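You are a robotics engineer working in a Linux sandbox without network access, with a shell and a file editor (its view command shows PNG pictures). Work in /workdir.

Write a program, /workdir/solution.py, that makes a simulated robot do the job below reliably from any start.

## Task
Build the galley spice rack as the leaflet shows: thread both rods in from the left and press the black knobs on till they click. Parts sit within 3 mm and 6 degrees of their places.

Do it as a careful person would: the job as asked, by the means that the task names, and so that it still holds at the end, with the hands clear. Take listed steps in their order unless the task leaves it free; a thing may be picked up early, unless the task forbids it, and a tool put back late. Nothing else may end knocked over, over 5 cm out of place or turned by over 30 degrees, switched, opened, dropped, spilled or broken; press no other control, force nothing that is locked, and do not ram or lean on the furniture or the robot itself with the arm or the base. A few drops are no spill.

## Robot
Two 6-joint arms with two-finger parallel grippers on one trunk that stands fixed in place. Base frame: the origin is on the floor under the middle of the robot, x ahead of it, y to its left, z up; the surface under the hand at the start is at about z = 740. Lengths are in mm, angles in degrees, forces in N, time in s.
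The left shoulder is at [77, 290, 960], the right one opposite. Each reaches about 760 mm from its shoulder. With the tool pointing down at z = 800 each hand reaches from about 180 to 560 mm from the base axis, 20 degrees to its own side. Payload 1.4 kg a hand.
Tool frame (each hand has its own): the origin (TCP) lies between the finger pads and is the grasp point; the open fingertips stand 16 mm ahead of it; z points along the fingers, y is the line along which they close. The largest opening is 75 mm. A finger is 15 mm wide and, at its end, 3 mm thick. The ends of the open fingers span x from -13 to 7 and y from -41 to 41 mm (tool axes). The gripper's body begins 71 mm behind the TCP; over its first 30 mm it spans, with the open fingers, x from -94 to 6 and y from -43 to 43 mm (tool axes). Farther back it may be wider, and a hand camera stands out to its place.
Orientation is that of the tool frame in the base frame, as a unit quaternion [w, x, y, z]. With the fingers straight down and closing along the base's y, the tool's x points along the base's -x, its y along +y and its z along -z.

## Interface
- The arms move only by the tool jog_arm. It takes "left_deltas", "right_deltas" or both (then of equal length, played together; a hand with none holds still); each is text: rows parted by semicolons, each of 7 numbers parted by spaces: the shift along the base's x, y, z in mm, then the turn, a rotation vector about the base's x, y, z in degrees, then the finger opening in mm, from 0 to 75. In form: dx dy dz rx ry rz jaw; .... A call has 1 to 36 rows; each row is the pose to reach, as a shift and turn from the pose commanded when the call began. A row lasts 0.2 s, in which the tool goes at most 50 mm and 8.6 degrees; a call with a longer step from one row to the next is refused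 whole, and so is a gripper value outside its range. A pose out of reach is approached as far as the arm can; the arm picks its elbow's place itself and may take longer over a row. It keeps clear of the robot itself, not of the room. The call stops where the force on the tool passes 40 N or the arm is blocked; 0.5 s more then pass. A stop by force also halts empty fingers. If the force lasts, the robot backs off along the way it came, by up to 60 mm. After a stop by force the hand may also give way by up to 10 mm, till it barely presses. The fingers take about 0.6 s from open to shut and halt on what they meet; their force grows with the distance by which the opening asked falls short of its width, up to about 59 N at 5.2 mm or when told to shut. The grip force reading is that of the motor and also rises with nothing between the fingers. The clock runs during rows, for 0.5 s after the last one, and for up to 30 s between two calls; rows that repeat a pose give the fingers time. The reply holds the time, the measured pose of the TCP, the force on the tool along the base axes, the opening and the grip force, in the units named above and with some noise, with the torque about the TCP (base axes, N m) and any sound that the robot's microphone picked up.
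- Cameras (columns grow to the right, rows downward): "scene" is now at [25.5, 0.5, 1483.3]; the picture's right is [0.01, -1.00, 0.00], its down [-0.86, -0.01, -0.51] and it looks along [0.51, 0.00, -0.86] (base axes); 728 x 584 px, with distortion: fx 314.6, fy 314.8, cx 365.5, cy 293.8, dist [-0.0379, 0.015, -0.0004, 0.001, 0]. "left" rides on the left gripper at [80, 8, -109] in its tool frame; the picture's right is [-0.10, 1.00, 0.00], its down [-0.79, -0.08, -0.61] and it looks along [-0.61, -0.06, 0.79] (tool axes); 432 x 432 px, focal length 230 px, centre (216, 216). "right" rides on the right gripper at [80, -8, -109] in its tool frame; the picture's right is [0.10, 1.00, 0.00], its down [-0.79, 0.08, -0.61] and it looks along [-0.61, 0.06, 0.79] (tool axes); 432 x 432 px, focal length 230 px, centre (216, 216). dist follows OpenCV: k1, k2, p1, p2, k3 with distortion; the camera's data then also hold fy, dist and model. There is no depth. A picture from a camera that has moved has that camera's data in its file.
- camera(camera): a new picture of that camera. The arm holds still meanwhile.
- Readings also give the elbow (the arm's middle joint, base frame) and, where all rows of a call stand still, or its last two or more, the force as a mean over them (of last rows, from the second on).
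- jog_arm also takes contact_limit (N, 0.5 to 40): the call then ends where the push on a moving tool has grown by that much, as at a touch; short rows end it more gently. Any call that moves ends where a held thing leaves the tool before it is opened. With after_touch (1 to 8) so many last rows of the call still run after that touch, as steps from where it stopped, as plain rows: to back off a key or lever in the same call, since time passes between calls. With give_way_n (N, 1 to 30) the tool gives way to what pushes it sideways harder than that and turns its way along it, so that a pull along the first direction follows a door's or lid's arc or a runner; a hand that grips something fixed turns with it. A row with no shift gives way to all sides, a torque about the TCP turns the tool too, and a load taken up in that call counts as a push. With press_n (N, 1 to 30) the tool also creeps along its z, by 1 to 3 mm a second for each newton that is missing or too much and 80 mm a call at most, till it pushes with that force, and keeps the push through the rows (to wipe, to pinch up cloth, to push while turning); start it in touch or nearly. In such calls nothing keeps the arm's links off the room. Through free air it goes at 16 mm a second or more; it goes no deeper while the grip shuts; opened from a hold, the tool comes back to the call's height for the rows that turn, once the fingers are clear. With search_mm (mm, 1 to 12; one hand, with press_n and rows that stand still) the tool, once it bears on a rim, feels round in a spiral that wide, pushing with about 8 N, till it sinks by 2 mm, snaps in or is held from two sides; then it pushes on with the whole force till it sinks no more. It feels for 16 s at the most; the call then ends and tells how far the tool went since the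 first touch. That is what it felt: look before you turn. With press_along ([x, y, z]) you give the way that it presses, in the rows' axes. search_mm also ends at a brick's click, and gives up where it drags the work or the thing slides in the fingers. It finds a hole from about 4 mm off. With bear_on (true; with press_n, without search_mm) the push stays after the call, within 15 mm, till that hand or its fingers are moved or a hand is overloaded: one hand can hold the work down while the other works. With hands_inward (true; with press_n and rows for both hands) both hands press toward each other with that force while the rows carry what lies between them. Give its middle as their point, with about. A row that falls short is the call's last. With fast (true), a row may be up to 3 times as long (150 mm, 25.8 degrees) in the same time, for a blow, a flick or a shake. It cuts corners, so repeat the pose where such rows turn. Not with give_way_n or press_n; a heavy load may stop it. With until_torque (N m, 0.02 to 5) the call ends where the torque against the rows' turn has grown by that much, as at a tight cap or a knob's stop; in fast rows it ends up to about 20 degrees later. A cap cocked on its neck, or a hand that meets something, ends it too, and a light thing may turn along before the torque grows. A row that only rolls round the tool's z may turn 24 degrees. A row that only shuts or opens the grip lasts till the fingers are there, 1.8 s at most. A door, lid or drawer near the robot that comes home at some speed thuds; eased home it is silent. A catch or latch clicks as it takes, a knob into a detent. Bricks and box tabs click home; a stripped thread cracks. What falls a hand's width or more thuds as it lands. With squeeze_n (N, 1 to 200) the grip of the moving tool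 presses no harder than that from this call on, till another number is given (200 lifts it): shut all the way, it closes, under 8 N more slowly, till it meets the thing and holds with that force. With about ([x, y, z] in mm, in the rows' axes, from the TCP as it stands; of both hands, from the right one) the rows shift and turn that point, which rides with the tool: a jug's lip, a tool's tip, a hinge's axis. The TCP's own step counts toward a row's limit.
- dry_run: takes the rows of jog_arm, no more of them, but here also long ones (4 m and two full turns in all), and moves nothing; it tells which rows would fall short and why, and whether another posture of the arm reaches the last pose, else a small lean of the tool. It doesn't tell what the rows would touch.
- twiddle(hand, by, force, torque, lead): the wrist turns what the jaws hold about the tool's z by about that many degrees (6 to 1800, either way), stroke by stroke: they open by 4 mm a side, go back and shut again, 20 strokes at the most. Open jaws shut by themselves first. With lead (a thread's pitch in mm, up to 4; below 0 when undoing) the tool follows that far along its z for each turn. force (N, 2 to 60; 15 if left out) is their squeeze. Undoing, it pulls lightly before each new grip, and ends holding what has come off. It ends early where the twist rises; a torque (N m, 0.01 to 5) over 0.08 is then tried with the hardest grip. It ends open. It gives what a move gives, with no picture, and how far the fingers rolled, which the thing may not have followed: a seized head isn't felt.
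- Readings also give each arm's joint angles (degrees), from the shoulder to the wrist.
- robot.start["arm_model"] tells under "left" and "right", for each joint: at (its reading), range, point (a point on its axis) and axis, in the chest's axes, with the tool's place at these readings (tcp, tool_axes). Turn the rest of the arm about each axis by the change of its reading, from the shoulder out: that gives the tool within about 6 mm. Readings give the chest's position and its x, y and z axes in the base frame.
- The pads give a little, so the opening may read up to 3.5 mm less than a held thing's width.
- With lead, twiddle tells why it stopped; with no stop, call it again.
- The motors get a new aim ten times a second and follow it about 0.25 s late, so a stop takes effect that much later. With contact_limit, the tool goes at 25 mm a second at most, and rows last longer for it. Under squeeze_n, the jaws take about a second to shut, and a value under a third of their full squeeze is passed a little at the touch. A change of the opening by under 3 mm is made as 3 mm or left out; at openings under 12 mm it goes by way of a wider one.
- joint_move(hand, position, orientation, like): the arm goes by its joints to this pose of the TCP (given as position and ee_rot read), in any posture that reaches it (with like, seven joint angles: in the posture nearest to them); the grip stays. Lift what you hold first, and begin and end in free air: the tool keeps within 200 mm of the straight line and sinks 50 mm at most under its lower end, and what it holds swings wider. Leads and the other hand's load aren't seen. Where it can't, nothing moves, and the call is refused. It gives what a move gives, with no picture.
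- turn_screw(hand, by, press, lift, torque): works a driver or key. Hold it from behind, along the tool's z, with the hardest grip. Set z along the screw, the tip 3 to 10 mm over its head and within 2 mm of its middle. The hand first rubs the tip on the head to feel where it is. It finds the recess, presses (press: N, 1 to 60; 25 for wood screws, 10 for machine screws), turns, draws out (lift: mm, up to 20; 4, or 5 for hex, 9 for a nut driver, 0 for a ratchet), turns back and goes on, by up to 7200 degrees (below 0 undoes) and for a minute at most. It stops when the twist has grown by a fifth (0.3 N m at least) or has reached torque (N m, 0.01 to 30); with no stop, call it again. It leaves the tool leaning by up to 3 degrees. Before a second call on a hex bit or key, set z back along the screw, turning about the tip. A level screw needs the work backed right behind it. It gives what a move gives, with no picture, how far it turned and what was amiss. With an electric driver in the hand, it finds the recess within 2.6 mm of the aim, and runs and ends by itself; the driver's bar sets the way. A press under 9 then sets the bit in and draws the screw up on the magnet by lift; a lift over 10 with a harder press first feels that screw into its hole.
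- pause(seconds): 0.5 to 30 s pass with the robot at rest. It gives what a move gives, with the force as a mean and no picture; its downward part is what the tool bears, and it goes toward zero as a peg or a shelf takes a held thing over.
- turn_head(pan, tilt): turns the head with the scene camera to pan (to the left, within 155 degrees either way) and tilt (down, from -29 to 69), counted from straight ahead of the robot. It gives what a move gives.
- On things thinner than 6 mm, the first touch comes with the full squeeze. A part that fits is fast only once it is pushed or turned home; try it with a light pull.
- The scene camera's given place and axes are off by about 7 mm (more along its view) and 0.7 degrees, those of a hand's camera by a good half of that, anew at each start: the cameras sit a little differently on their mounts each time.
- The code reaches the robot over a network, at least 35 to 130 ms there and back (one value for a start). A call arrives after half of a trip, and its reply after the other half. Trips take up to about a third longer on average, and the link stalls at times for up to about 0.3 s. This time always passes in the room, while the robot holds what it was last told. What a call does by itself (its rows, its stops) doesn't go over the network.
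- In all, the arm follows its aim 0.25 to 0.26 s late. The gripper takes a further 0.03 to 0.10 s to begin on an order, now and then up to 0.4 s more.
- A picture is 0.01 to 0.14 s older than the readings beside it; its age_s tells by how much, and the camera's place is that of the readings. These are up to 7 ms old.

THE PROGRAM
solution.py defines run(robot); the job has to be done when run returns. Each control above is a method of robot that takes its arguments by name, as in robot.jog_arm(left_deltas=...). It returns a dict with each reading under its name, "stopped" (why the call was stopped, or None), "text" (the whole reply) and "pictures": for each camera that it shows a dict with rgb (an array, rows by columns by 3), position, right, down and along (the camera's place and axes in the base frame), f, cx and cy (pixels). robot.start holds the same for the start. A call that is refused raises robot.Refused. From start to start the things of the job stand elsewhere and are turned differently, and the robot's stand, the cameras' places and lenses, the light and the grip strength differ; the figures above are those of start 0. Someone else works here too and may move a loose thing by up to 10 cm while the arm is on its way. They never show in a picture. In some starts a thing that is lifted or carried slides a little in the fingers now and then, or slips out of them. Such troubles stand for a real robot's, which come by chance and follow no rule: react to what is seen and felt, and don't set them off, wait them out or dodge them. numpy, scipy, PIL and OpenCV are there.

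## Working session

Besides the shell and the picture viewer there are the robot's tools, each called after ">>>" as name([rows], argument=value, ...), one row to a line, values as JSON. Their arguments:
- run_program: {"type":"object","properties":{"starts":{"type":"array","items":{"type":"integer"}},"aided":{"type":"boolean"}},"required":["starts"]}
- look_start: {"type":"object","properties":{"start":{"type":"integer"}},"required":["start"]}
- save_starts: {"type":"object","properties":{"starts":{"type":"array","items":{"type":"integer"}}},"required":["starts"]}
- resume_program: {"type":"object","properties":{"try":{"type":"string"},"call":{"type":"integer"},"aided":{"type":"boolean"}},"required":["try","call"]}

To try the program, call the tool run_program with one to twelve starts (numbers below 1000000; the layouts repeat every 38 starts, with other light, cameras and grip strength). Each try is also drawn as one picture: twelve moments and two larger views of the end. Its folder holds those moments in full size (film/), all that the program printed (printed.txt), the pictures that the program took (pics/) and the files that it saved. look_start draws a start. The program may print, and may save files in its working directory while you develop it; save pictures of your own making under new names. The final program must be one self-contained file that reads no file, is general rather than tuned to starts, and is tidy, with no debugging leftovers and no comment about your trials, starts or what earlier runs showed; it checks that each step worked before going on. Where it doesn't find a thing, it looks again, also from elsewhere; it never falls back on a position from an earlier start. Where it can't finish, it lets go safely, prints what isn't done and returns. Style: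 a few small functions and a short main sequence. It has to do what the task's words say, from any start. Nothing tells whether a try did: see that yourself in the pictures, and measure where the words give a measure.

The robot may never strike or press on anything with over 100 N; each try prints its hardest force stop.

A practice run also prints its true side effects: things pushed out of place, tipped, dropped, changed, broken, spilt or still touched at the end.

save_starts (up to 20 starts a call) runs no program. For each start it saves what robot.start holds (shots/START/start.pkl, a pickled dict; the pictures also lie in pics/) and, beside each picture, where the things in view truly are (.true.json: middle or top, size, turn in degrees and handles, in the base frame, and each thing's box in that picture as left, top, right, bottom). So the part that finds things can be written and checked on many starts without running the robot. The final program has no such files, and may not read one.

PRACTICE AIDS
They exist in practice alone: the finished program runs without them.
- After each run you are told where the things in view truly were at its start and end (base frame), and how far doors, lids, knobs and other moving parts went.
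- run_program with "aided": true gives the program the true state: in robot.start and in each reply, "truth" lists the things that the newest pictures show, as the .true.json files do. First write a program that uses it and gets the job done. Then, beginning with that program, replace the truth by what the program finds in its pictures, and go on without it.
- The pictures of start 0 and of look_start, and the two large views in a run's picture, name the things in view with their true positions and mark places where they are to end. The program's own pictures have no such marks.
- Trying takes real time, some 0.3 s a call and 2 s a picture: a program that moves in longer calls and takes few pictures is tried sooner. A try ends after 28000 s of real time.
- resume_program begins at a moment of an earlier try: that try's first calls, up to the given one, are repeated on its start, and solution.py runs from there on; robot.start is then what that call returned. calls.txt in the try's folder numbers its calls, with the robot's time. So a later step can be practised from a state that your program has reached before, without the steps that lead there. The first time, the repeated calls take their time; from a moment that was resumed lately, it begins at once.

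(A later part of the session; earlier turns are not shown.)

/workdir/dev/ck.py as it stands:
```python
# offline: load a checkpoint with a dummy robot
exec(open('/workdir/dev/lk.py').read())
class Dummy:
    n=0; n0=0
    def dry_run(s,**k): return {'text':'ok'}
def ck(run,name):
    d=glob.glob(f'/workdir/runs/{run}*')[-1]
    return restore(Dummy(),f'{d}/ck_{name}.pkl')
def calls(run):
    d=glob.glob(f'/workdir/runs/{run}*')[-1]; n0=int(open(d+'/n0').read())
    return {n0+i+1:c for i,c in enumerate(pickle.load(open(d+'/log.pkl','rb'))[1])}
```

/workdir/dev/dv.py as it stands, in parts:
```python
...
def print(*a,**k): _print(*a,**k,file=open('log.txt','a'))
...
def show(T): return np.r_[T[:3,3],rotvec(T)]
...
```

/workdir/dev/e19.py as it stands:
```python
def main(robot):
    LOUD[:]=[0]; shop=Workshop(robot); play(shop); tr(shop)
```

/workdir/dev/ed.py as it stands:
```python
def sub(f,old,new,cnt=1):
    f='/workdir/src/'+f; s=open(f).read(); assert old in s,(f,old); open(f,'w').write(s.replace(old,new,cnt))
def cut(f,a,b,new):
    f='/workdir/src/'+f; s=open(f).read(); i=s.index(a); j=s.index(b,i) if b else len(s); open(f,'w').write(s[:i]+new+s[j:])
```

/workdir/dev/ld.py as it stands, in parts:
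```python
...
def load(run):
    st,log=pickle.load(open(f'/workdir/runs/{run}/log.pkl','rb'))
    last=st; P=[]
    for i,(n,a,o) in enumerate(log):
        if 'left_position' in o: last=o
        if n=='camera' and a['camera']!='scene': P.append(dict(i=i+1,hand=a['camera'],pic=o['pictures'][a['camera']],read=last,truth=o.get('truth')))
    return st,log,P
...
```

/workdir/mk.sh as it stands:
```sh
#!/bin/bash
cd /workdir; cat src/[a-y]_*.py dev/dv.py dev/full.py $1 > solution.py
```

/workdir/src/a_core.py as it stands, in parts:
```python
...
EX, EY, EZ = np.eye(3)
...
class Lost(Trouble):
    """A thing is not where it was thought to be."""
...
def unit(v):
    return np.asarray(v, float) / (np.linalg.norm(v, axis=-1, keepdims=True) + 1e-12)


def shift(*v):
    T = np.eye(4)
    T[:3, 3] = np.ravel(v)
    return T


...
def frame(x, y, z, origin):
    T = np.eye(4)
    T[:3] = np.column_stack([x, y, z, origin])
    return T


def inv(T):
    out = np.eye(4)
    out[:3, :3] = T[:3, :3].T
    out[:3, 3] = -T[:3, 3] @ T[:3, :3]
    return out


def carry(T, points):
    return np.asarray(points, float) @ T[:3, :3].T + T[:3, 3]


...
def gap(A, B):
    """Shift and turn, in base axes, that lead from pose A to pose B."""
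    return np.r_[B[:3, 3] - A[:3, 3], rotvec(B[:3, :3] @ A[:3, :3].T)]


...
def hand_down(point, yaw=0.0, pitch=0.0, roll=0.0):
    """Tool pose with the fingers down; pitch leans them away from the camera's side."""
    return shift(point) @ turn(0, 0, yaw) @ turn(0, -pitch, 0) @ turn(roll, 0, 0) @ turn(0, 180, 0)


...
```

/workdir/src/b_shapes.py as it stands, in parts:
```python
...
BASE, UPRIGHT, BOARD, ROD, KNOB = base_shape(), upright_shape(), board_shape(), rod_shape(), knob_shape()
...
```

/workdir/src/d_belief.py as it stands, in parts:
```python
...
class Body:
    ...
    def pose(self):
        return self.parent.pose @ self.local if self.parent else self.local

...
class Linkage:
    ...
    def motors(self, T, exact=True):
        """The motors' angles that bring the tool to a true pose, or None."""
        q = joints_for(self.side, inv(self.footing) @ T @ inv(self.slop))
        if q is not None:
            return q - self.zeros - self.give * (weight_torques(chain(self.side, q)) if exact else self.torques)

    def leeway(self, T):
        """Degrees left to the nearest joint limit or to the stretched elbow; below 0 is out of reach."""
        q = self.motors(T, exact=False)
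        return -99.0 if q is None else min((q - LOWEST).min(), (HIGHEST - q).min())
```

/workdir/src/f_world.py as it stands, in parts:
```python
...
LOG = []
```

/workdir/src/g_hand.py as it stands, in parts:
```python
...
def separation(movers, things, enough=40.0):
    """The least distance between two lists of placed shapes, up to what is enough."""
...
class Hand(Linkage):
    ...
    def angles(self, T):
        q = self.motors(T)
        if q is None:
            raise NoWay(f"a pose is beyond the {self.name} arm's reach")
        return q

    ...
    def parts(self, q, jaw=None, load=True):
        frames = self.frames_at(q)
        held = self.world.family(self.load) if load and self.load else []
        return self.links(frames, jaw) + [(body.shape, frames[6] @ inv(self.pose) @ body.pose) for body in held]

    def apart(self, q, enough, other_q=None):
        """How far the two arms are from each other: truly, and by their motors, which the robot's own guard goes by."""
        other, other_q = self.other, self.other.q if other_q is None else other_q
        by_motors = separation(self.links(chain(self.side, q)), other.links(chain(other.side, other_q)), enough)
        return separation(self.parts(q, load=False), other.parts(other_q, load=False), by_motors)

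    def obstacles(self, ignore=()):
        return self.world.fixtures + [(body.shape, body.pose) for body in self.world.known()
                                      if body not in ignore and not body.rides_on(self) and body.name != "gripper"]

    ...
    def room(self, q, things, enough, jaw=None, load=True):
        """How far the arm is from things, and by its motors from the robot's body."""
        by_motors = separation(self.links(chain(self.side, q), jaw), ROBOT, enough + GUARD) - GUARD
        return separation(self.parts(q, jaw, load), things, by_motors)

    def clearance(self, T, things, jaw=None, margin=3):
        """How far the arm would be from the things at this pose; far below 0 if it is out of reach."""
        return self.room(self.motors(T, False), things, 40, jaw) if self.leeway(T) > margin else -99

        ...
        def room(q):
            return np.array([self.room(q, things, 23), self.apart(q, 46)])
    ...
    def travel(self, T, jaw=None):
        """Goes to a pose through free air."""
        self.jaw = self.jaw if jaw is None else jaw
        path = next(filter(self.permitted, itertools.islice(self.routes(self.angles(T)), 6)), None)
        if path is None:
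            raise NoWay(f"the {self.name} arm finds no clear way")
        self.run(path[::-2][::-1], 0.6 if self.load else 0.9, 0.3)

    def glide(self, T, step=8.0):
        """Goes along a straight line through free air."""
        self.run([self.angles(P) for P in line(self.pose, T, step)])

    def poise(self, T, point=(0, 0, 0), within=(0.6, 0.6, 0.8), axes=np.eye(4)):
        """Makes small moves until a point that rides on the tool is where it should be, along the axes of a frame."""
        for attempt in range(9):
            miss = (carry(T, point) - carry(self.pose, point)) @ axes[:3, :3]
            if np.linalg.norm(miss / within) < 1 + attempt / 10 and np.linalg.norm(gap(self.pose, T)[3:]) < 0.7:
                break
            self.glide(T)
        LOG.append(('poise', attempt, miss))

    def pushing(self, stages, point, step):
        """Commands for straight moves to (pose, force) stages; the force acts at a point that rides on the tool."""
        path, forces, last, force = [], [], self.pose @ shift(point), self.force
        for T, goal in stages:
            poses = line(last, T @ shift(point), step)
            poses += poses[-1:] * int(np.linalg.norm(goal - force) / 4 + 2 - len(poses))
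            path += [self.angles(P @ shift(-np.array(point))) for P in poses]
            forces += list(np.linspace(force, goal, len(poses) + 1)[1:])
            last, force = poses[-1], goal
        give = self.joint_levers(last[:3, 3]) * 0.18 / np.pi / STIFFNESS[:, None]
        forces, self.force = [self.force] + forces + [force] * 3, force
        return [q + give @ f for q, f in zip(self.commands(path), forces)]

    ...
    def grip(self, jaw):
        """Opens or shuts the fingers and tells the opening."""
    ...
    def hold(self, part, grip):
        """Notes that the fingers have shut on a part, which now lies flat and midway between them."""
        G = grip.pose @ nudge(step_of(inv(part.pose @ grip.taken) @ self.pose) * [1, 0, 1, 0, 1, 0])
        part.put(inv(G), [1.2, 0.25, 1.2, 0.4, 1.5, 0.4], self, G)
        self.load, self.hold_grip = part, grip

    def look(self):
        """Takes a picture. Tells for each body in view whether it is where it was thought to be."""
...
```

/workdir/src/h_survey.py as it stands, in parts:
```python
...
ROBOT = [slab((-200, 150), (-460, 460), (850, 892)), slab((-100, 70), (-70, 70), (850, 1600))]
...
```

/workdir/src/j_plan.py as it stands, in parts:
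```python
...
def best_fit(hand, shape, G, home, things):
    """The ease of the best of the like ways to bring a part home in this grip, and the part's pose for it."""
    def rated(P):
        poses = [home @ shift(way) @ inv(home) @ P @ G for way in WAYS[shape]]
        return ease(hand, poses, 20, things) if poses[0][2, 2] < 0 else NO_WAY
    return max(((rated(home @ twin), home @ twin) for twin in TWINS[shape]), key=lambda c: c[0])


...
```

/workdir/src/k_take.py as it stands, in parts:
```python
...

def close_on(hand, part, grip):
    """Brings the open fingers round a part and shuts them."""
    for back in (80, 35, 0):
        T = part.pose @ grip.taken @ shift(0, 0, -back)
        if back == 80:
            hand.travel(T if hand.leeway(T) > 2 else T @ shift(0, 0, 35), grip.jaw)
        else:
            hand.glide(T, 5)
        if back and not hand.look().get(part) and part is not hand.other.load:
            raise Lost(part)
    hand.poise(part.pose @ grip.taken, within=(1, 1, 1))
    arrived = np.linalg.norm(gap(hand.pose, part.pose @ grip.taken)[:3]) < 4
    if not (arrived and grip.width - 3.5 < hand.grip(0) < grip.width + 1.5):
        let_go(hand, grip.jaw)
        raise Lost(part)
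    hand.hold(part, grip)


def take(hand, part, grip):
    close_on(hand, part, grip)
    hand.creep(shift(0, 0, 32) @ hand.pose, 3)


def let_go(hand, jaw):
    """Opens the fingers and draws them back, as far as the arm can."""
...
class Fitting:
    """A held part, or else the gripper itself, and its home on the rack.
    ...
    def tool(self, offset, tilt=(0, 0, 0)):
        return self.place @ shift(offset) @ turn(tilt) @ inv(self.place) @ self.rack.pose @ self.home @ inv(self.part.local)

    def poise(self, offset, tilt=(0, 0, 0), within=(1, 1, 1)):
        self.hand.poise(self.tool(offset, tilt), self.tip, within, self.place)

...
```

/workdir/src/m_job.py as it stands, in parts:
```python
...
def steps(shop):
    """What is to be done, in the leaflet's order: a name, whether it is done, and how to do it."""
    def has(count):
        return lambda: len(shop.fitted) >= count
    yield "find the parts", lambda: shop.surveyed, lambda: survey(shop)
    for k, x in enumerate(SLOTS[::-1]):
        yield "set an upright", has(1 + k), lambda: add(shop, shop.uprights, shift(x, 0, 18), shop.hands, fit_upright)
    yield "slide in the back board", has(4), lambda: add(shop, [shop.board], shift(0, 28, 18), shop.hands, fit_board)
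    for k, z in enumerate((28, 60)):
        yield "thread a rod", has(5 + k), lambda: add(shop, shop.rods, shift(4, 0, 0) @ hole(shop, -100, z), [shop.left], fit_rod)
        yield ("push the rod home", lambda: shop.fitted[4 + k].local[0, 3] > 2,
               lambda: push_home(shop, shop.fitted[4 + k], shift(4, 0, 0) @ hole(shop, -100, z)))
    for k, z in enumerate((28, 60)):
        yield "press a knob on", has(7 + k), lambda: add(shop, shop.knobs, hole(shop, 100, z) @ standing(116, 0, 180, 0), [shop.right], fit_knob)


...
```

View /workdir/pics/m.png

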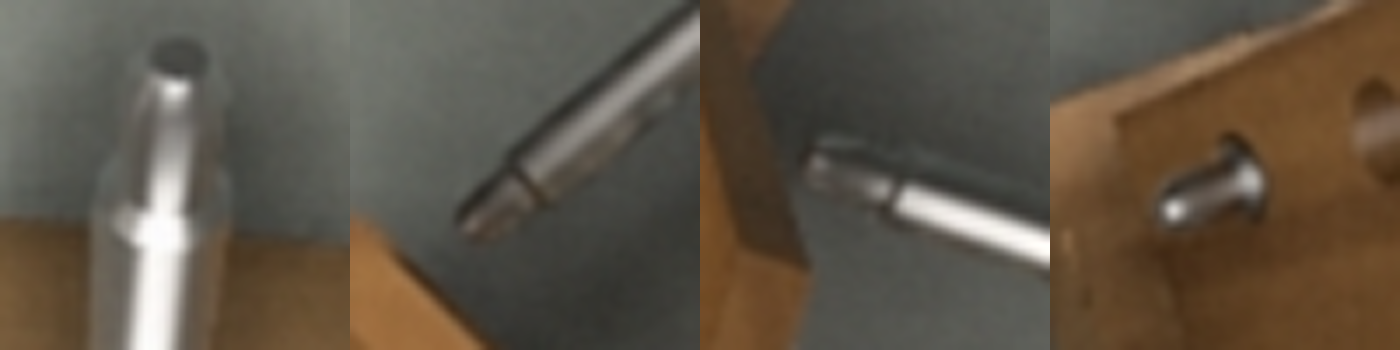

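```bash
cd /workdir; python3 - <<'E'
exec(open('dev/ed.py').read())
cut('g_hand.py','        for attempt in range(9):\n            miss =','    def pushing(','''        misses = []
        for attempt in range(9):
            miss = (carry(T, point) - carry(self.pose, point)) @ axes[:3, :3]
            if np.linalg.norm(miss / within) < 1 + attempt / 10 and np.linalg.norm(gap(self.pose, T)[3:]) < 0.7:
                break
            misses.append(np.linalg.norm(gap(self.pose, T)[:3]))
            if attempt > 1 and min(misses[-2:]) > 5:
                break
            self.glide(T)
        LOG.append(('poise', attempt if np.linalg.norm(miss)<5 else 9, miss))

''')
sub('g_hand.py','''along the axes of a frame."""
        misses''','''along the axes of a frame.
        Gives up if something is in the way."""
        misses''')
cut('k_take.py','def close_on(hand, part, grip):','def take(','''def close_on(hand, part, grip):
    """Brings the open fingers round a part, from above if it lies on the bench, and shuts them."""
    offered = part is hand.other.load

    def before(up, back=0):
        T = part.pose @ grip.taken
        return shift(up * (-T[:3, 2] if offered else unit(EZ - T[:3, 1] * T[2, 1])) - back * T[:3, 2]) @ T
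    hand.travel(before(35, 45 * (hand.leeway(before(35, 45)) > 2)), grip.jaw)
    for up in (36, 18):
        if not hand.look().get(part) and not offered:
            raise Lost(part)
        hand.poise(before(up), within=(up / 12,) * 3)
    hand.poise(before(0), within=(1, 1, 1))
    arrived = np.linalg.norm(gap(hand.pose, before(0))[:3]) < 4
    if not (arrived and grip.width - 3.5 < hand.grip(0) < grip.width + 1.5):
        let_go(hand, grip.jaw)
        raise Lost(part)
    hand.hold(part, grip)


''')
E
sed -n '/take upright/,$p' runs/065_start2/log.txt | cut -c1-520 | grep -v "^==\|regrip\|^\[doubt [0-9.]*\]$" | head -24;  sed -n '/take upright/,$p' runs/065_start3/log.txt | cut -c1-520 | grep -v "^==\|regrip\|^\[doubt [0-9.]*\]$" | head -34
```

```text
[take upright left 23.63 [   0.     -6.     72.   -127.28  127.28    0.  ]]
[doubt 0.52] [at [-0.8  1.1 14.4] [-4.6 -7.1 -0.5]] [at [-4.5  9.7 16.1] [-2.7 -2.8  0.1]] [at [-5.1 11.9 34.9] [ 0.2 -0.1  0.3]]
!! 1 set an upright @147: the upright doesn't go into its slot
!! 1 set an upright @147: a pose is beyond the left arm's reach
[doubt 0.48] [at [-1.3  1.1 11.7] [-4.6 -6.7 -0.2]] [at [-2.7  3.6  7.5] [-4.1 -2.9  0.5]] [at [-3.5  5.1 -1.4] [-0.   0.1  0.7]]
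[seated [ 0.03  0.79 -0.05 -0.11 -0.18 -0.09]]
[take upright left 18.95 [   0.     -6.     72.   -127.28  127.28    0.  ]]
[doubt 0.56] [at [ 0.5  0.1 14.3] [-4.8  6.9 -0.2]] [at [ 1.   2.7 12. ] [-3.9  3.3  0.1]] [at [ 1.7  3.4 10.8] [-3.9  2.8 -0.1]] [at [2.  3.7 0.6] [-0.3 -0.2 -0. ]]
[seated [-0.03  0.79  0.19 -0.42  0.16  0.68]]
[take upright left 7.77 [   0.     -6.     72.   -127.28  127.28    0.  ]]
[doubt 0.59] [at [ 0.2  0.7 14.9] [5.1 6.6 0.1]] [at [ 1.6  1.  14.7] [4.2 3.2 0.4]] [at [ 1.7  0.7 14.8] [4.1 2.9 0.4]] [at [ 2.   0.5 14.7] [ 4.2  2.6 -0.3]] [at [ 1.4 -5.3  9.7] [3.2 2.7 0.3]] [at [ 0.9 -4.9  0.1] [0.1 0.1 0.7]]
[seated [-0.14  0.2  -0.13 -0.48  0.55  0.19]]
[take back board left 1.39 [-70.   0.  74.   0. 135.   0.]]
[doubt 0.48] [at [ 0.3 -1.1 74.9] [-0.2  0.  -0.2]] [at [ 1.2  1.4 38.8] [ 0.2 -0.3 -0. ]] [at [ 0.4  0.7 43.4] [-0.6  0.2  0. ]] [at [ 1.3  2.6 41.1] [ 0.6 -0.5 -0.1]] [at [ 1.9  3.1 48.2] [ 0.2 -0.1 -0.1]] [at [ 1.6  0.  41.5] [ 0.8 -0.6  0. ]] [at [ 0.8 -1.5 46.7] [-0.6  0.1  0. ]] [at [ -0.4  -2.4 102.3] [-0.4  0.3  0.1]]
!! 4 slide in the back board @272: the back board doesn't go into its slots
[doubt 0.5] [at [ 1.   0.7 74.3] [ 0.  -0.3 -0.2]] [at [-1.   0.4 34.1] [0.  0.1 0.1]] [at [-0.9  0.7  1.8] [0.1 0.2 0.1]] [at [ 0.6  1.1 -0.4] [-0.  -0.2 -0.2]]
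[seated [ 0.16  0.18 -0.11 -0.56  0.01 -0.18]]
[take rod right 19.97 [  33.54   -0.92    3.42 -153.31   -8.36   63.5 ]]
[at [-214.8   -4.8    0.6] [-0.5 -0.   0.5]]
[advance [-212.5    0.     0.7] [-217.     -2.85    0.56]] [at [-200.3   -0.9    1.9] [-0.2  0.3  0. ]]
[advance [-200.5    0.     0.7] [-201.65    0.76    1.91]] [at [-127.     0.1    2.7] [ 0.   0.7 -0. ]]
[advance [-128.     0.     0.7] [-127.03    0.36    2.68]] [at [-112.2    1.3    2.6] [ 0.3  0.3 -0.1]]
[advance [-112.5    0.     0.7] [-112.17    1.28    2.58]] [at [-100.1    0.9    1.2] [-0.2 -0.  -0.2]]
[advance [-100.5    0.     0.7] [-100.01    1.14    1.25]] [at [-76.1   1.4   1.4] [-0.2  0.1 -0.2]]
[take upright left 21.99 [   0.     -6.     72.   -127.28  127.28    0.  ]]
!! 1 set an upright @165: a pose is beyond the left arm's reach
[doubt 0.56] [at [ 3.2 -0.7 15.4] [4.7 6.4 0.3]] [at [ 4.4 -1.7 35.8] [-0.1  0.  -0.6]]
!! 1 set an upright @178: the upright doesn't go into its slot
[doubt 0.51] [at [ 1.4 -1.  15.2] [4.8 6.9 0.2]] [at [ 2.4 -0.4 15. ] [ 4.4  3.1 -0.3]] [at [ 3.3 -2.2 15.5] [ 4.1  2.8 -0.2]] [at [ 2.6 -5.  33.1] [-0.6  0.6 -0.7]]
!! 1 set an upright @191: the upright doesn't go into its slot
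[doubt 0.47] [at [ 1.1  0.1 10. ] [ 5. -7.  0.]] [at [-0.7 -1.7  8.5] [ 3.7 -3.5 -0.1]] [at [-1.  -1.5  0.4] [ 0.   0.2 -0.3]]
[seated [ 0.42  0.85  0.29 -0.05 -0.51  0.1 ]]
[take upright left 28.23 [   0.     -6.     72.   -127.28  127.28    0.  ]]
[doubt 0.47] [at [ 0.2 -1.9 14.6] [-5.1 -7.1 -0.2]] [at [-1.1  1.1 14.4] [-3.8 -3.3 -0. ]] [at [-2.3  3.4  8.2] [-3.9 -3.   0.2]] [at [-1.6  1.9 -0.2] [-0.3 -0.1 -0.1]]
[seated [-0.34  0.9   0.13 -0.01  0.11 -0.01]]
[take upright left 17.35 [   0.     -6.     72.   -127.28  127.28    0.  ]]
[doubt 0.51] [poise 8 [-1.2 -1.6 -0.7]] [at [-0.5  0.4 15. ] [ 5.2 -6.9 -0.5]] [at [-1.7 -1.5 15.7] [ 4.5 -3.2 -0.5]] [at [-1.6 -1.2 15.4] [ 4.1 -3.  -0.2]] [at [-1.6 -1.7 15.2] [ 4.  -2.8 -0.3]] [at [-2.  -2.4 15.2] [ 3.9 -2.7 -0.6]] [at [-2.  -3.5 15. ] [ 3.7 -2.7 -0.3]] [at [-0.9 -3.1 36.8] [ 0.5 -0.3 -0.2]]
!! 3 set an upright @286: the upright doesn't go into its slot
[doubt 0.47] [at [-0.7  0.2 12.1] [ 5.  -6.8 -0.2]] [at [-1.7 -3.6  9.1] [ 3.8 -3.5  0.2]] [at [-1.9 -4.4 -0.7] [-0.1  0.   0.7]]
[seated [-0.22  0.67  0.18 -0.05 -0.08 -0.03]]
[take back board right 13.08 [  40.     -0.     74.   -147.45    0.    103.24]]
[doubt 0.44] [at [-1.6  0.2 77.2] [0.  0.  0.1]] [at [-0.6  0.9 35.3] [ 0.2  0.  -0. ]] [at [-0.7 -0.4  0.1] [ 0.1 -0.3  0. ]]
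[seated [-0.24  1.04  0.53 -0.08  0.08  0.02]]
[take rod right 11.53 [   3.54   -1.77    3.06 -140.    -15.54   57.99]]
[at [-213.1    1.4    1. ] [ 0.1  0.2 -0.1]]
[advance [-212.5    0.     0.7] [-212.68    1.13    1.  ]] [at [-203.5    1.2    0.9] [ 0.2 -0.2 -0.4]]
[advance [-200.5    0.     0.7] [-203.34    1.58    0.92]] [at [-130.6    1.5    0.3] [ 0.3 -0.3 -0.1]]
[advance [-128.     0.     0.7] [-130.72    1.44    0.33]] [at [-113.4    0.5    0.3] [-0.2 -0.2  0. ]]
[advance [-112.5    0.     0.7] [-113.57    0.61    0.27]] [at [-103.8   -0.2    0.3] [-0.3 -0.4  0.2]]
[advance [-100.5    0.     0.7] [-105.99    0.35    0.34]] [at [-76.    0.9  -0.1] [-0.   0.1  0.1]]
[advance [-76.    0.    0.4] [-76.23   0.9   -0.06]]
[presser 3.02 [-126.36  -27.14   50.47  158.81  -13.89   74.05]]
[at [-0.1  2.2 -0.4] [ 0.5 -0.3  0.1]]
[rod at [-1.52  2.5   1.73] [  3.85 -27.27  45.4 ]] [at [-23.5   2.3   2.9] [0.2 0.6 0.6]]
[take rod left -999.37 [ -0.   0.   5.   0. 180.   0.]]
!! 7 thread a rod @418: a pose is beyond the left arm's reach
[take rod right -999.41 [-92.   0.   5.   0. 180.   0.]]
!! 7 thread a rod @420: a pose is beyond the right arm's reach
```

```bash
cd /workdir; sed -i 's/shift(x, 0, 18), shop.hands, fit_upright/shift(x, 0.7, 18), shop.hands, fit_upright/' src/m_job.py
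./mk.sh dev/e19.py
```

```text
(no output)
```

>>> run_program(starts=[1,2,3,5,6,7], aided=true)

```text
start 1: the program ran to its end; ended at 1106 s after 560 calls; force stops 0; side effects: sr base is still touched; sr knob2 is still touched; sr upright2 is still touched; picture: runs/066_start1/film.png
truly, at the start (base frame, mm): spice rack base middle [413.0, -89.0, 749.0], turned 73.0 degrees; rack upright middle [420.0, 261.0, 797.0], turned -97.0 degrees; rack upright middle [413.0, 209.0, 797.0], turned -97.0 degrees; rack upright middle [407.0, 158.0, 797.0], turned -97.0 degrees; rack back board middle [551.0, 167.0, 788.0], turned -111.0 degrees; guard rail rod middle [549.0, -252.0, 761.0], turned -97.0 degrees; guard rail rod middle [597.0, -258.0, 761.0], turned -97.0 degrees; rail end knob middle [406.0, -278.0, 750.0], turned 90.0 degrees; rail end knob middle [465.0, -295.0, 750.0], turned 70.0 degrees; upright holder middle [407.0, 210.0, 751.0], turned -97.0 degrees; back board holder middle [551.0, 167.0, 752.0], turned -111.0 degrees; rail rest middle [574.0, -252.0, 751.0], turned -97.0 degrees; power outlet middle [515.0, 330.0, 760.0], turned -90.0 degrees; battery gauge middle [430.0, 390.0, 759.0], turned -90.0 degrees; charging outlet middle [515.0, 400.0, 760.0], turned -90.0 degrees; dimmer knob middle [590.0, 330.0, 750.0], turned -90.0 degrees
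truly, at the end (base frame, mm): spice rack base middle [226.0, -90.0, 784.0], turned -123.0 degrees; rack upright middle [330.0, -42.0, 781.0], turned -128.0 degrees; rack upright middle [262.0, -115.0, 782.0], turned -125.0 degrees; rack upright middle [209.0, -200.0, 782.0], turned -126.0 degrees; rack back board middle [277.0, -127.0, 753.0], turned -127.0 degrees; guard rail rod middle [227.0, 67.0, 747.0], turned -176.0 degrees; guard rail rod middle [266.0, 65.0, 747.0], turned 169.0 degrees; rail end knob middle [319.0, -127.0, 780.0], turned 164.0 degrees; upright holder middle [406.0, 210.0, 751.0], turned -97.0 degrees; rail rest middle [573.0, -256.0, 751.0], turned -98.0 degrees; back board holder middle [556.0, 165.0, 752.0], turned -109.0 degrees; power outlet middle [515.0, 330.0, 760.0], turned -90.0 degrees; charging outlet middle [515.0, 400.0, 760.0], turned -90.0 degrees; dimmer knob middle [590.0, 330.0, 750.0], turned -90.0 degrees; dimmer unit middle [590.0, 400.0, 762.0], turned -90.0 degrees; leaflet middle [779.0, -107.0, 873.0], turned -94.0 degrees
2@186:upright doesn't go into its sl; 5@297:base is not where it was; 5@328:base was not found; 9@497:left arm finds no clear way; 9@522:right arm was stopped on its w; 9@529:right arm finds no clear way; 9@535:right arm finds no clear way; 9@541:right arm finds no clear way; 9@547:right arm finds no clear way; 9@553:right arm finds no clear way; 9@559:right arm finds no clear way; GAVE UP 559

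start 2: the program ran to its end; ended at 420 s after 205 calls; force stops 0; side effects: sr upright3 is still touched; picture: runs/066_start2/film.png
truly, at the start (base frame, mm): spice rack base middle [447.0, -133.0, 749.0], turned 174.0 degrees; rack upright middle [479.0, 189.0, 797.0], turned -81.0 degrees; rack upright middle [487.0, 138.0, 797.0], turned -81.0 degrees; rack upright middle [496.0, 87.0, 797.0], turned -81.0 degrees; rack back board middle [691.0, 105.0, 788.0], turned -80.0 degrees; guard rail rod middle [645.0, -228.0, 761.0], turned -105.0 degrees; guard rail rod middle [691.0, -240.0, 761.0], turned -105.0 degrees; rail end knob middle [430.0, -229.0, 750.0], turned 53.0 degrees; rail end knob middle [443.0, -320.0, 750.0], turned 81.0 degrees; battery gauge middle [530.0, 340.0, 759.0], turned -90.0 degrees; switch panel middle [570.0, 535.0, 765.0], turned -90.0 degrees; charging outlet middle [615.0, 350.0, 760.0], turned -90.0 degrees; upright holder middle [480.0, 137.0, 751.0], turned -81.0 degrees; power outlet middle [615.0, 280.0, 760.0], turned -90.0 degrees; rail rest middle [668.0, -231.0, 751.0], turned -105.0 degrees
truly, at the end (base frame, mm): spice rack base middle [280.0, -2.0, 749.0], turned -90.0 degrees; rack upright middle [282.0, -102.0, 792.0], turned -90.0 degrees; rack upright middle [281.0, -2.0, 792.0], turned -90.0 degrees; rack upright middle [493.0, 79.0, 825.0], turned -80.0 degrees; rack back board middle [691.0, 105.0, 788.0], turned -80.0 degrees; guard rail rod middle [645.0, -228.0, 761.0], turned -105.0 degrees; guard rail rod middle [691.0, -240.0, 761.0], turned -105.0 degrees; rail end knob middle [430.0, -229.0, 750.0], turned 53.0 degrees; rail end knob middle [443.0, -320.0,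 750.0], turned 81.0 degrees; upright holder middle [480.0, 128.0, 751.0], turned -81.0 degrees; back board holder middle [691.0, 105.0, 752.0], turned -80.0 degrees; power outlet middle [615.0, 280.0, 760.0], turned -90.0 degrees; battery gauge middle [530.0, 340.0, 759.0], turned -90.0 degrees; dimmer knob middle [690.0, 280.0, 750.0], turned -90.0 degrees; charging outlet middle [615.0, 350.0, 760.0], turned -90.0 degrees; dimmer unit middle [690.0, 350.0, 762.0], turned -90.0 degrees
3@204:se is beyond the left arm's re; 3@204:se is beyond the left arm's re; 3@204:se is beyond the left arm's re; 3@204:se is beyond the left arm's re; 3@204:se is beyond the left arm's re; 3@204:se is beyond the left arm's re; 3@204:se is beyond the left arm's re; 3@204:se is beyond the left arm's re; GAVE UP 204

start 3: the program ran to its end; ended at 1409 s after 657 calls; force stops 0; side effects: none; picture: runs/066_start3/film.png
truly, at the start (base frame, mm): spice rack base middle [538.0, -142.0, 749.0], turned 68.0 degrees; rack upright middle [423.0, 166.0, 797.0], turned -70.0 degrees; rack upright middle [441.0, 117.0, 797.0], turned -70.0 degrees; rack upright middle [458.0, 68.0, 797.0], turned -70.0 degrees; rack back board middle [667.0, 127.0, 788.0], turned -118.0 degrees; guard rail rod middle [675.0, -271.0, 761.0], turned -94.0 degrees; guard rail rod middle [723.0, -275.0, 761.0], turned -94.0 degrees; rail end knob middle [433.0, -302.0, 750.0], turned 122.0 degrees; rail end knob middle [564.0, -328.0, 750.0], turned 106.0 degrees; battery gauge middle [530.0, 340.0, 759.0], turned -90.0 degrees; switch panel middle [570.0, 535.0, 765.0], turned -90.0 degrees; charging outlet middle [615.0, 350.0, 760.0], turned -90.0 degrees; rail rest middle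 [699.0, -270.0, 751.0], turned -94.0 degrees; upright holder middle [434.0, 115.0, 751.0], turned -70.0 degrees; power outlet middle [615.0, 280.0, 760.0], turned -90.0 degrees
truly, at the end (base frame, mm): spice rack base middle [271.0, -23.0, 749.0], turned -86.0 degrees; rack upright middle [272.0, -23.0, 793.0], turned -86.0 degrees; rack upright middle [278.0, -123.0, 792.0], turned -86.0 degrees; rack upright middle [265.0, 77.0, 793.0], turned -87.0 degrees; rack back board middle [299.0, -21.0, 801.0], turned -86.0 degrees; guard rail rod middle [244.0, -28.0, 785.0], turned -176.0 degrees; guard rail rod middle [244.0, -27.0, 817.0], turned -176.0 degrees; rail end knob middle [251.0, -140.0, 785.0], turned -177.0 degrees; rail end knob middle [251.0, -139.0, 817.0], turned -176.0 degrees; battery gauge middle [530.0, 340.0, 759.0], turned -90.0 degrees; upright holder middle [435.0, 105.0, 751.0], turned -71.0 degrees
ALL DONE 656

start 5: the program ran to its end; ended at 1390 s after 663 calls; force stops 0; side effects: none; picture: runs/066_start5/film.png
truly, at the start (base frame, mm): spice rack base middle [356.0, -98.0, 749.0], turned 100.0 degrees; rack upright middle [482.0, 191.0, 797.0], turned -118.0 degrees; rack upright middle [458.0, 145.0, 797.0], turned -118.0 degrees; rack upright middle [434.0, 99.0, 797.0], turned -118.0 degrees; rack back board middle [576.0, 29.0, 788.0], turned -98.0 degrees; guard rail rod middle [568.0, -281.0, 761.0], turned -75.0 degrees; guard rail rod middle [614.0, -269.0, 761.0], turned -75.0 degrees; rail end knob middle [327.0, -271.0, 750.0], turned 86.0 degrees; rail end knob middle [410.0, -340.0, 750.0], turned 92.0 degrees; battery gauge middle [430.0, 340.0, 759.0], turned -90.0 degrees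; switch panel middle [470.0, 535.0, 765.0], turned -90.0 degrees; rail rest middle [590.0, -272.0, 751.0], turned -75.0 degrees; charging outlet middle [515.0, 350.0, 760.0], turned -90.0 degrees; power outlet middle [515.0, 280.0, 760.0], turned -90.0 degrees; dimmer unit middle [590.0, 350.0, 762.0], turned -90.0 degrees; upright holder middle [452.0, 148.0, 751.0], turned -118.0 degrees
truly, at the end (base frame, mm): spice rack base middle [290.0, -37.0, 749.0], turned -82.0 degrees; rack upright middle [291.0, -37.0, 792.0], turned -82.0 degrees; rack upright middle [278.0, 62.0, 793.0], turned -82.0 degrees; rack upright middle [304.0, -136.0, 793.0], turned -83.0 degrees; rack back board middle [319.0, -33.0, 801.0], turned -83.0 degrees; guard rail rod middle [264.0, -44.0, 785.0], turned 8.0 degrees; guard rail rod middle [264.0, -42.0, 817.0], turned -173.0 degrees; rail end knob middle [279.0, -155.0, 785.0], turned -172.0 degrees; rail end knob middle [279.0, -154.0, 817.0], turned -177.0 degrees; battery gauge middle [430.0, 340.0, 759.0], turned -90.0 degrees; switch panel middle [470.0, 535.0, 765.0], turned -90.0 degrees; charging outlet middle [515.0, 350.0, 760.0], turned -90.0 degrees; power outlet middle [515.0, 280.0, 760.0], turned -90.0 degrees; upright holder middle [451.0, 148.0, 751.0], turned -117.0 degrees; dimmer unit middle [590.0, 350.0, 762.0], turned -90.0 degrees; dimmer knob middle [590.0, 280.0, 750.0], turned -90.0 degrees
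4@228:back board is not where it was; 7@379:left arm was stopped on its wa; 7@442:rod doesn't go through the upr; 10@618:knob doesn't snap on; ALL DONE 662

start 6: the program ran to its end; ended at 101 s after 117 calls; force stops 0; side effects: none; picture: runs/066_start6/film.png
truly, at the start (base frame, mm): spice rack base middle [350.0, -144.0, 749.0], turned 10.0 degrees; rack upright middle [430.0, 160.0, 797.0], turned -114.0 degrees; rack upright middle [408.0, 113.0, 797.0], turned -114.0 degrees; rack upright middle [387.0, 65.0, 797.0], turned -114.0 degrees; rack back board middle [573.0, 62.0, 788.0], turned -124.0 degrees; guard rail rod middle [558.0, -270.0, 761.0], turned -117.0 degrees; guard rail rod middle [600.0, -292.0, 761.0], turned -116.0 degrees; rail end knob middle [347.0, -269.0, 750.0], turned 58.0 degrees; rail end knob middle [425.0, -326.0, 750.0], turned 88.0 degrees; battery gauge middle [430.0, 340.0, 759.0], turned -90.0 degrees; switch panel middle [470.0, 535.0, 765.0], turned -90.0 degrees; charging outlet middle [515.0, 350.0, 760.0], turned -90.0 degrees; power outlet middle [515.0, 280.0, 760.0], turned -90.0 degrees; dimmer unit middle [590.0, 350.0, 762.0], turned -90.0 degrees; upright holder middle [402.0, 116.0, 751.0], turned -114.0 degrees; dimmer knob middle [590.0, 280.0, 750.0], turned -90.0 degrees
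truly, at the end (base frame, mm): spice rack base middle [350.0, -144.0, 749.0], turned 10.0 degrees; rack upright middle [430.0, 160.0, 797.0], turned -114.0 degrees; rack upright middle [408.0, 113.0, 797.0], turned -114.0 degrees; rack upright middle [387.0, 65.0, 797.0], turned -114.0 degrees; rack back board middle [573.0, 62.0, 788.0], turned -124.0 degrees; guard rail rod middle [558.0, -270.0, 761.0], turned -117.0 degrees; guard rail rod middle [600.0, -292.0, 761.0], turned -116.0 degrees; rail end knob middle [347.0, -269.0, 750.0], turned 58.0 degrees; rail end knob middle [425.0, -326.0, 750.0], turned 88.0 degrees; rail rest middle [580.0, -279.0, 751.0], turned -117.0 degrees; battery gauge middle [430.0, 340.0, 759.0], turned -90.0 degrees; charging outlet middle [515.0, 350.0, 760.0], turned -90.0 degrees; switch panel middle [470.0, 535.0, 765.0], turned -90.0 degrees; power outlet middle [515.0, 280.0, 760.0], turned -90.0 degrees; upright holder middle [402.0, 116.0, 751.0], turned -114.0 degrees; back board holder middle [573.0, 62.0, 752.0], turned -124.0 degrees
0@60:right arm finds no clear way; 0@68:right arm finds no clear way; 0@76:right arm finds no clear way; 0@84:right arm finds no clear way; 0@92:right arm finds no clear way; 0@100:right arm finds no clear way; 0@108:right arm finds no clear way; 0@116:right arm finds no clear way; GAVE UP 116

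start 7: the program ran to its end; ended at 289 s after 142 calls; force stops 0; side effects: sr upright1 is still touched; picture: runs/066_start7/film.png
truly, at the start (base frame, mm): spice rack base middle [395.0, -54.0, 749.0], turned 159.0 degrees; rack upright middle [442.0, 229.0, 797.0], turned -123.0 degrees; rack upright middle [414.0, 185.0, 797.0], turned -123.0 degrees; rack upright middle [386.0, 142.0, 797.0], turned -123.0 degrees; rack back board middle [604.0, 94.0, 788.0], turned -81.0 degrees; guard rail rod middle [559.0, -181.0, 761.0], turned -93.0 degrees; guard rail rod middle [607.0, -183.0, 761.0], turned -93.0 degrees; rail end knob middle [413.0, -249.0, 750.0], turned 112.0 degrees; rail end knob middle [402.0, -313.0, 750.0], turned 120.0 degrees; battery gauge middle [430.0, 390.0, 759.0], turned -90.0 degrees; charging outlet middle [515.0, 400.0, 760.0], turned -90.0 degrees; switch panel middle [470.0, 585.0, 765.0], turned -90.0 degrees; power outlet middle [515.0, 330.0, 760.0], turned -90.0 degrees; upright holder middle [408.0, 189.0, 751.0], turned -123.0 degrees; rail rest middle [583.0, -180.0, 751.0], turned -93.0 degrees; dimmer unit middle [590.0, 400.0, 762.0], turned -90.0 degrees
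truly, at the end (base frame, mm): spice rack base middle [289.0, -25.0, 749.0], turned -92.0 degrees; rack upright middle [438.0, 230.0, 822.0], turned -123.0 degrees; rack upright middle [414.0, 186.0, 797.0], turned -123.0 degrees; rack upright middle [386.0, 142.0, 797.0], turned -122.0 degrees; rack back board middle [604.0, 94.0, 788.0], turned -81.0 degrees; guard rail rod middle [559.0, -181.0, 761.0], turned -93.0 degrees; guard rail rod middle [607.0, -183.0, 761.0], turned -93.0 degrees; rail end knob middle [413.0, -249.0, 750.0], turned 112.0 degrees; rail end knob middle [402.0, -313.0, 750.0], turned 120.0 degrees; upright holder middle [408.0, 189.0, 751.0], turned -122.0 degrees; power outlet middle [515.0, 330.0, 760.0], turned -90.0 degrees; battery gauge middle [430.0, 390.0, 759.0], turned -90.0 degrees; charging outlet middle [515.0, 400.0, 760.0], turned -90.0 degrees; dimmer knob middle [590.0, 330.0, 750.0], turned -90.0 degrees; back board holder middle [604.0, 94.0, 752.0], turned -81.0 degrees; dimmer unit middle [590.0, 400.0, 762.0], turned -90.0 degrees
1@141:se is beyond the left arm's re; 1@141:se is beyond the left arm's re; 1@141:se is beyond the left arm's re; 1@141:se is beyond the left arm's re; 1@141:se is beyond the left arm's re; 1@141:se is beyond the left arm's re; 1@141:se is beyond the left arm's re; 1@141:se is beyond the left arm's re; GAVE UP 141
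```

```bash
cd /workdir; cat > /tmp/a.py <<'E'
exec(open('/workdir/dev/ck.py').read())
for run,name,x in (('066_start2','3x0',-100),('066_start7','1x0',100)):
    shop=ck(run,name); hand=shop.left; home=shift(x,.7,18)
    print(run,show(shop.base.pose),hand.q,show(hand.pose),hand.hold_grip.lean,show(hand.hold_grip.pose))
    for side,end in itertools.product((-1,1),repeat=2):
        fit = Fitting(hand, shop.base, home, [4.3 * side, -6 + 19.5 * end, -16])
        hover = fit.tool([0, 0, 26], [-5 * end, 7 * side, 0])
        print(side,end,hand.leeway(hover),hand.clearance(hover, ROBOT, margin=9),hand.motors(hover))
    print(best_fit(hand,UPRIGHT,inv(hand.load.local),shop.base.pose@home,hand.obstacles())[0])
shop=ck('066_start6','0x0'); h=shop.right
print(h.q,h.wish,show(h.pose),h.room(h.wish,h.obstacles(),40),h.apart(h.wish,60), h.angles(hand_down([240,-370,1010])),h.room(h.angles(hand_down([240,-370,1010])),h.obstacles(),40))
print([ [round(separation([p],[o])) for o in h.obstacles()] for p in h.parts(h.q)])
E
python3 /tmp/a.py; tail -12 runs/066_start6/log.txt | cut -c1-200; sed -n 50,70p runs/066_start6/calls.txt | tr '\n' ';'
```

```text
066_start2 [293.65   4.67 740.     0.01   0.01 -88.02] [-28.2   46.03 -23.31  53.24  12.21 -35.87] [500.8   91.17 862.58 -15.26 160.15   3.19] 0 [   0.     -6.     72.   -116.4   116.4    20.53]
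-1 -1 37.08317582160002 -16.35308035578373 [-43.51  -2.66  47.96  23.04  12.4  -42.72]
-1 1 47.18757958962384 4.908187732127658 [-37.15   5.79  37.86  31.73   3.91 -38.22]
1 -1 50.16707198608178 -16.108050658498655 [-52.31   9.86  33.18  37.91  24.02 -49.24]
1 1 42.696585159176564 5.857031137218996 [-46.01  16.59  23.83  45.46  15.67 -44.32]
-1000.0
066_start7 [279.91 -20.24 740.02  -0.01  -0.   -90.12] [-12.21  24.55  10.65  40.75  -3.02  21.65] [419.77 241.83 861.08  46.24 164.76  -4.03] 0 [   0.     -6.     72.   -122.05  122.05   10.68]
-1 -1 45.604494301556414 -1.8018094475135058 [-64.5   37.21  -8.72  42.36  10.16 -61.16]
-1 1 36.655846118604686 17.798442706763012 [-59.5   44.06 -19.93  51.34   0.56 -57.23]
1 -1 14.875922336335776 4.808873299516904 [-67.84  58.48 -47.13  72.86  16.57 -64.34]
1 1 -99.0 -99 None
-1000.0
[  7.64  28.11  -5.12  78.15   4.5  -53.82] [  7.56  28.49  -5.72  78.81   4.41 -53.66] [ 409.95 -273.96  916.27   95.19 -150.37   -9.33] 40 60 [-17.65  -7.07  15.16  89.17  -0.31 -14.24] 40
[[40, 40, 40, 40, 40, 40, 40, 40, 40, 40], [40, 40, 40, 40, 40, 40, 40, 40, 40, 40], [40, 40, 40, 40, 40, 40, 40, 40, 40, 40], [40, 40, 40, 40, 40, 40, 40, 40, 40, 40]]
   SOUND 108 right hand would fall short: row 20 (row 20: joint 4 at its end (1 is at the shoulder); short by 4.0 mm and 1.0 degrees; no clear posture reaches the 
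!! 0 find the parts @108: the right arm finds no clear way
== 0x6 at call 108 t=97.8 cpu=12
   SOUND 111 right hand would fall short: row 16 (row 16: joint 4 at its end (1 is at the shoulder); short by 4.0 mm and 1.0 degrees; no clear posture reaches the 
   SOUND 112 right hand would fall short: row 17 (row 17: joint 4 at its end (1 is at the shoulder); short by 6.0 mm and 2.0 degrees; no clear posture reaches the 
   SOUND 113 right hand would fall short: row 19 (row 19: joint 4 at its end (1 is at the shoulder); short by 4.0 mm and 1.0 degrees; no clear posture reaches the 
   SOUND 114 right hand would fall short: row 20 (row 20: joint 4 at its end (1 is at the shoulder); short by 15.0 mm and 6.0 degrees; no clear posture reaches the
   SOUND 115 right hand would fall short: row 20 (row 20: joint 4 at its end (1 is at the shoulder); short by 6.0 mm and 2.0 degrees; no clear posture reaches the 
   SOUND 116 right hand would fall short: row 20 (row 20: joint 4 at its end (1 is at the shoulder); short by 4.0 mm and 1.0 degrees; no clear posture reaches the 
!! 0 find the parts @116: the right arm finds no clear way
== 0x7 at call 116 t=99.8 cpu=13
  T []
50 79.4 s jog_arm;51 79.4 s camera;52 80.4 s dry_run;53 84.6 s jog_arm;54 84.6 s camera;55 85.1 s dry_run;56 85.2 s dry_run;57 85.3 s dry_run;58 85.4 s dry_run;59 85.5 s dry_run;60 85.6 s dry_run;61 85.6 s dry_run;62 87.2 s jog_arm;63 87.2 s dry_run;64 87.3 s dry_run;65 87.4 s dry_run;66 87.5 s dry_run;67 87.5 s dry_run;68 87.6 s dry_run;69 87.7 s dry_run;70 89.2 s jog_arm;
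```

```bash
cd /workdir; sed -n '/^== 4 /,$p' runs/066_start1/log.txt | cut -c1-330 | grep -v "^\[doubt [0-9.]*\]$" | head -60
```

```text
== 4 at call 274 t=581.1 cpu=71
[take rod left 23.94 [-96.    -4.9    4.9   15.54 140.    57.99]]
!! 5 thread a rod @297: the base is not where it was
== 5x0 at call 297 t=631.1 cpu=78
    search base[((0.47), (0.48), 394), ((0.24), (0.24), 429), ((0.33), (0.34), 348), ((0.46), (0.48), 394)]
    search base[((0.2), (0.21), 270), ((0.22), (0.22), 349), ((0.18), (0.18), 327), ((0.16), (0.17), 304)]
    search base[((0.43), (0.44), 379), ((0.31), (0.32), 249), ((0.28), (0.29), 404), ((0.2), (0.2), 348)]
    search base[((0.33), (0.34), 354), ((0.26), (0.26), 366), ((0.21), (0.21), 410), ((0.21), (0.22), 252)]
    search base[((0.18), (0.19), 342), ((0.27), (0.28), 272), ((0.15), (0.16), 423), ((0.16), (0.16), 394)]
    search base[((0.23), (0.23), 489), ((0.24), (0.24), 390), ((0.24), (0.25), 408), ((0.19), (0.19), 475)]
    search base[((0.25), (0.26), 365), ((0.32), (0.33), 409), ((0.25), (0.25), 363), ((0.33), (0.33), 409)]
!! 5 thread a rod @328: the base was not found
== 5x1 at call 328 t=708.8 cpu=107
[at [-213.    -0.9    1. ] [-0.1  0.2 -0.1]]
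[advance [-212.5    0.     0.7] [-212.98   -0.94    0.97]] [poise 8 [0.6 0.8 0.3]] [at [-201.6   -0.8    2. ] [-0.5 -0.3  0.1]]
[advance [-200.5    0.     0.7] [-201.56   -0.83    2.04]] [at [-129.4   -0.9    1.4] [-0.1  0.2  0.1]]
[advance [-128.     0.     0.7] [-129.34   -0.88    1.3 ]] [at [-111.3    2.4    1.6] [ 0.3 -0.1 -0. ]]
[advance [-112.5    0.     0.7] [-111.28    2.61    1.78]] [at [-101.8    0.9    0. ] [ 0.1 -0.2  0.1]]
[advance [-100.5    0.     0.7] [-101.79    1.38    0.2 ]] [at [-80.2  -3.4  -1.6] [-0.3  0.5  0.7]]
[advance [-76.    0.    0.4] [-80.2   -3.33  -1.6 ]]
== 5 at call 380 t=800.1 cpu=112
[presser 3.1 [-126.36  -27.23   50.21  158.81  -13.89   74.05]]
[at [ 2.   0.2 -0.3] [-0.2  0.   0. ]]
[rod at [ 1.09 -1.09 -0.99] [  6.04 -27.36  45.14]] [at [-22.   -0.4   1.7] [-0.2  0.5 -0.4]]
== 6 at call 389 t=825.7 cpu=113
[take rod left 22.42 [-96.    -6.     3.46  20.46 132.27  76.37]]
[poise 8 [-1.5 -0.5 -1. ]]
[at [-213.2   -2.5    0. ] [-0.2  0.   0.2]]
[advance [-212.5    0.     0.7] [-213.21   -2.47    0.02]] [at [-201.3   -1.3   -0.1] [-0.3 -0.2  0. ]]
[advance [-200.5    0.     0.7] [-201.28   -1.34   -0.11]] [at [-127.9   -0.     0. ] [-0.1 -0.1  0.2]]
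[advance [-128.     0.     0.7] [-127.9    -0.07    0.05]] [at [-112.8    0.3    0.2] [-0.5 -0.3  0.1]]
[advance [-112.5    0.     0.7] [-112.84    0.3     0.21]] [at [-101.8   -0.5   -0.5] [-0.   0.   0.2]]
[advance [-100.5    0.     0.7] [-101.84   -0.46   -0.49]] [at [-76.5  -1.9   1.3] [ 0.   0.3 -0.1]]
[advance [-76.    0.    0.4] [-76.48  -1.96   1.29]]
== 7 at call 449 t=948.6 cpu=122
[presser 2.06 [-126.87  -27.44   77.73 -151.81    0.    -96.71]]
[at [ 0.8 -0.2 -1.7] [-0.   0.  -0.6]]
[rod at [-0.49  0.56 -1.87] [  4.79 -27.44  77.13]] [at [-22.2   1.4  -1.1] [-0.3 -0.1  0.3]]
== 8 at call 461 t=980.9 cpu=124
[take knob right 26.45 [ -7.82   0.    11.8  171.67  -0.    54.13]]
[poise 9 [-6.4  3.  -3.3]]
   SOUND 496 left hand would fall short: row 19 (row 19: the arm would meet the robot's body; short by 9.0 mm and 1.0 degrees; no clear posture reaches the last po
   SOUND 497 left hand would fall short: row 18 (row 18: the arm would meet the robot's body; short by 8.0 mm and 2.0 degrees; no clear posture reaches the last po
[presser 2.63 [-126.16  -23.39   48.34  -73.84   80.58  -45.06]]
!! 9 press a knob on @497: the left arm finds no clear way
== 9x0 at call 497 t=1051.5 cpu=134
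[presser 2.74 [-125.93  -31.58   46.93  -70.48   91.86  -49.35]]
[at [ 0.5 -0.4  0.6] [0.3 0.1 0.1]] [poise 9 [ 19.7 -44.8   6.6]]
   SOUND 522 right hand out of reach, approached as far as the arm can: row 6 (row 6: the arm would meet the robot's body; short by 10.0 mm and 2.0 degrees)
!! 9 press a knob on @522: the right arm was stopped on its way
== 9x1 at call 522 t=1100.9 cpu=140
   SOUND 524 right hand would fall short: row 1, 2, 3, 4, 5 (row 1: the arm would meet the robot's body; short by 11.0 mm and 2.0 degrees; no clear posture reaches
   SOUND 525 right hand would fall short: row 1, 2, 3, 4, 5, 6, 7, 8, 9, 10, 11, 12 (row 1: the arm would meet the robot's body; short by 6.0 mm and 1.0 degrees; n
   SOUND 526 right hand would fall short: row 5, 6, 7, 8 (row 5: the arm would meet the robot's body; short by 11.0 mm and 1.0 degrees; no clear posture reaches th
   SOUND 527 right hand would fall short: row 1, 2, 3, 4, 5, 6, 7, 8, 9, 10, 11, 12, 13, 14, 15, 16, 17, 18, 19 (row 1: the arm would meet the robot's body; short 
   SOUND 528 right hand would fall short: row 6, 7, 8, 9, 10, 11, 12, 13 (row 6: the arm would meet the robot's body; short by 12.0 mm and 2.0 degrees; no clear po
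   SOUND 529 right hand would fall short: row 2, 3, 4, 5, 6, 7, 8, 9, 10, 11 (row 2: the arm would meet the robot's body; short by 11.0 mm and 0.0 degrees; no clea
!! 9 press a knob on @529: the right arm finds no clear way
== 9x2 at call 529 t=1102.1 cpu=140
   SOUND 530 right hand would fall short: row 1, 2, 3, 4, 5 (row 1: the arm would meet the robot's body; short by 11.0 mm and 2.0 degrees; no clear posture reaches
```

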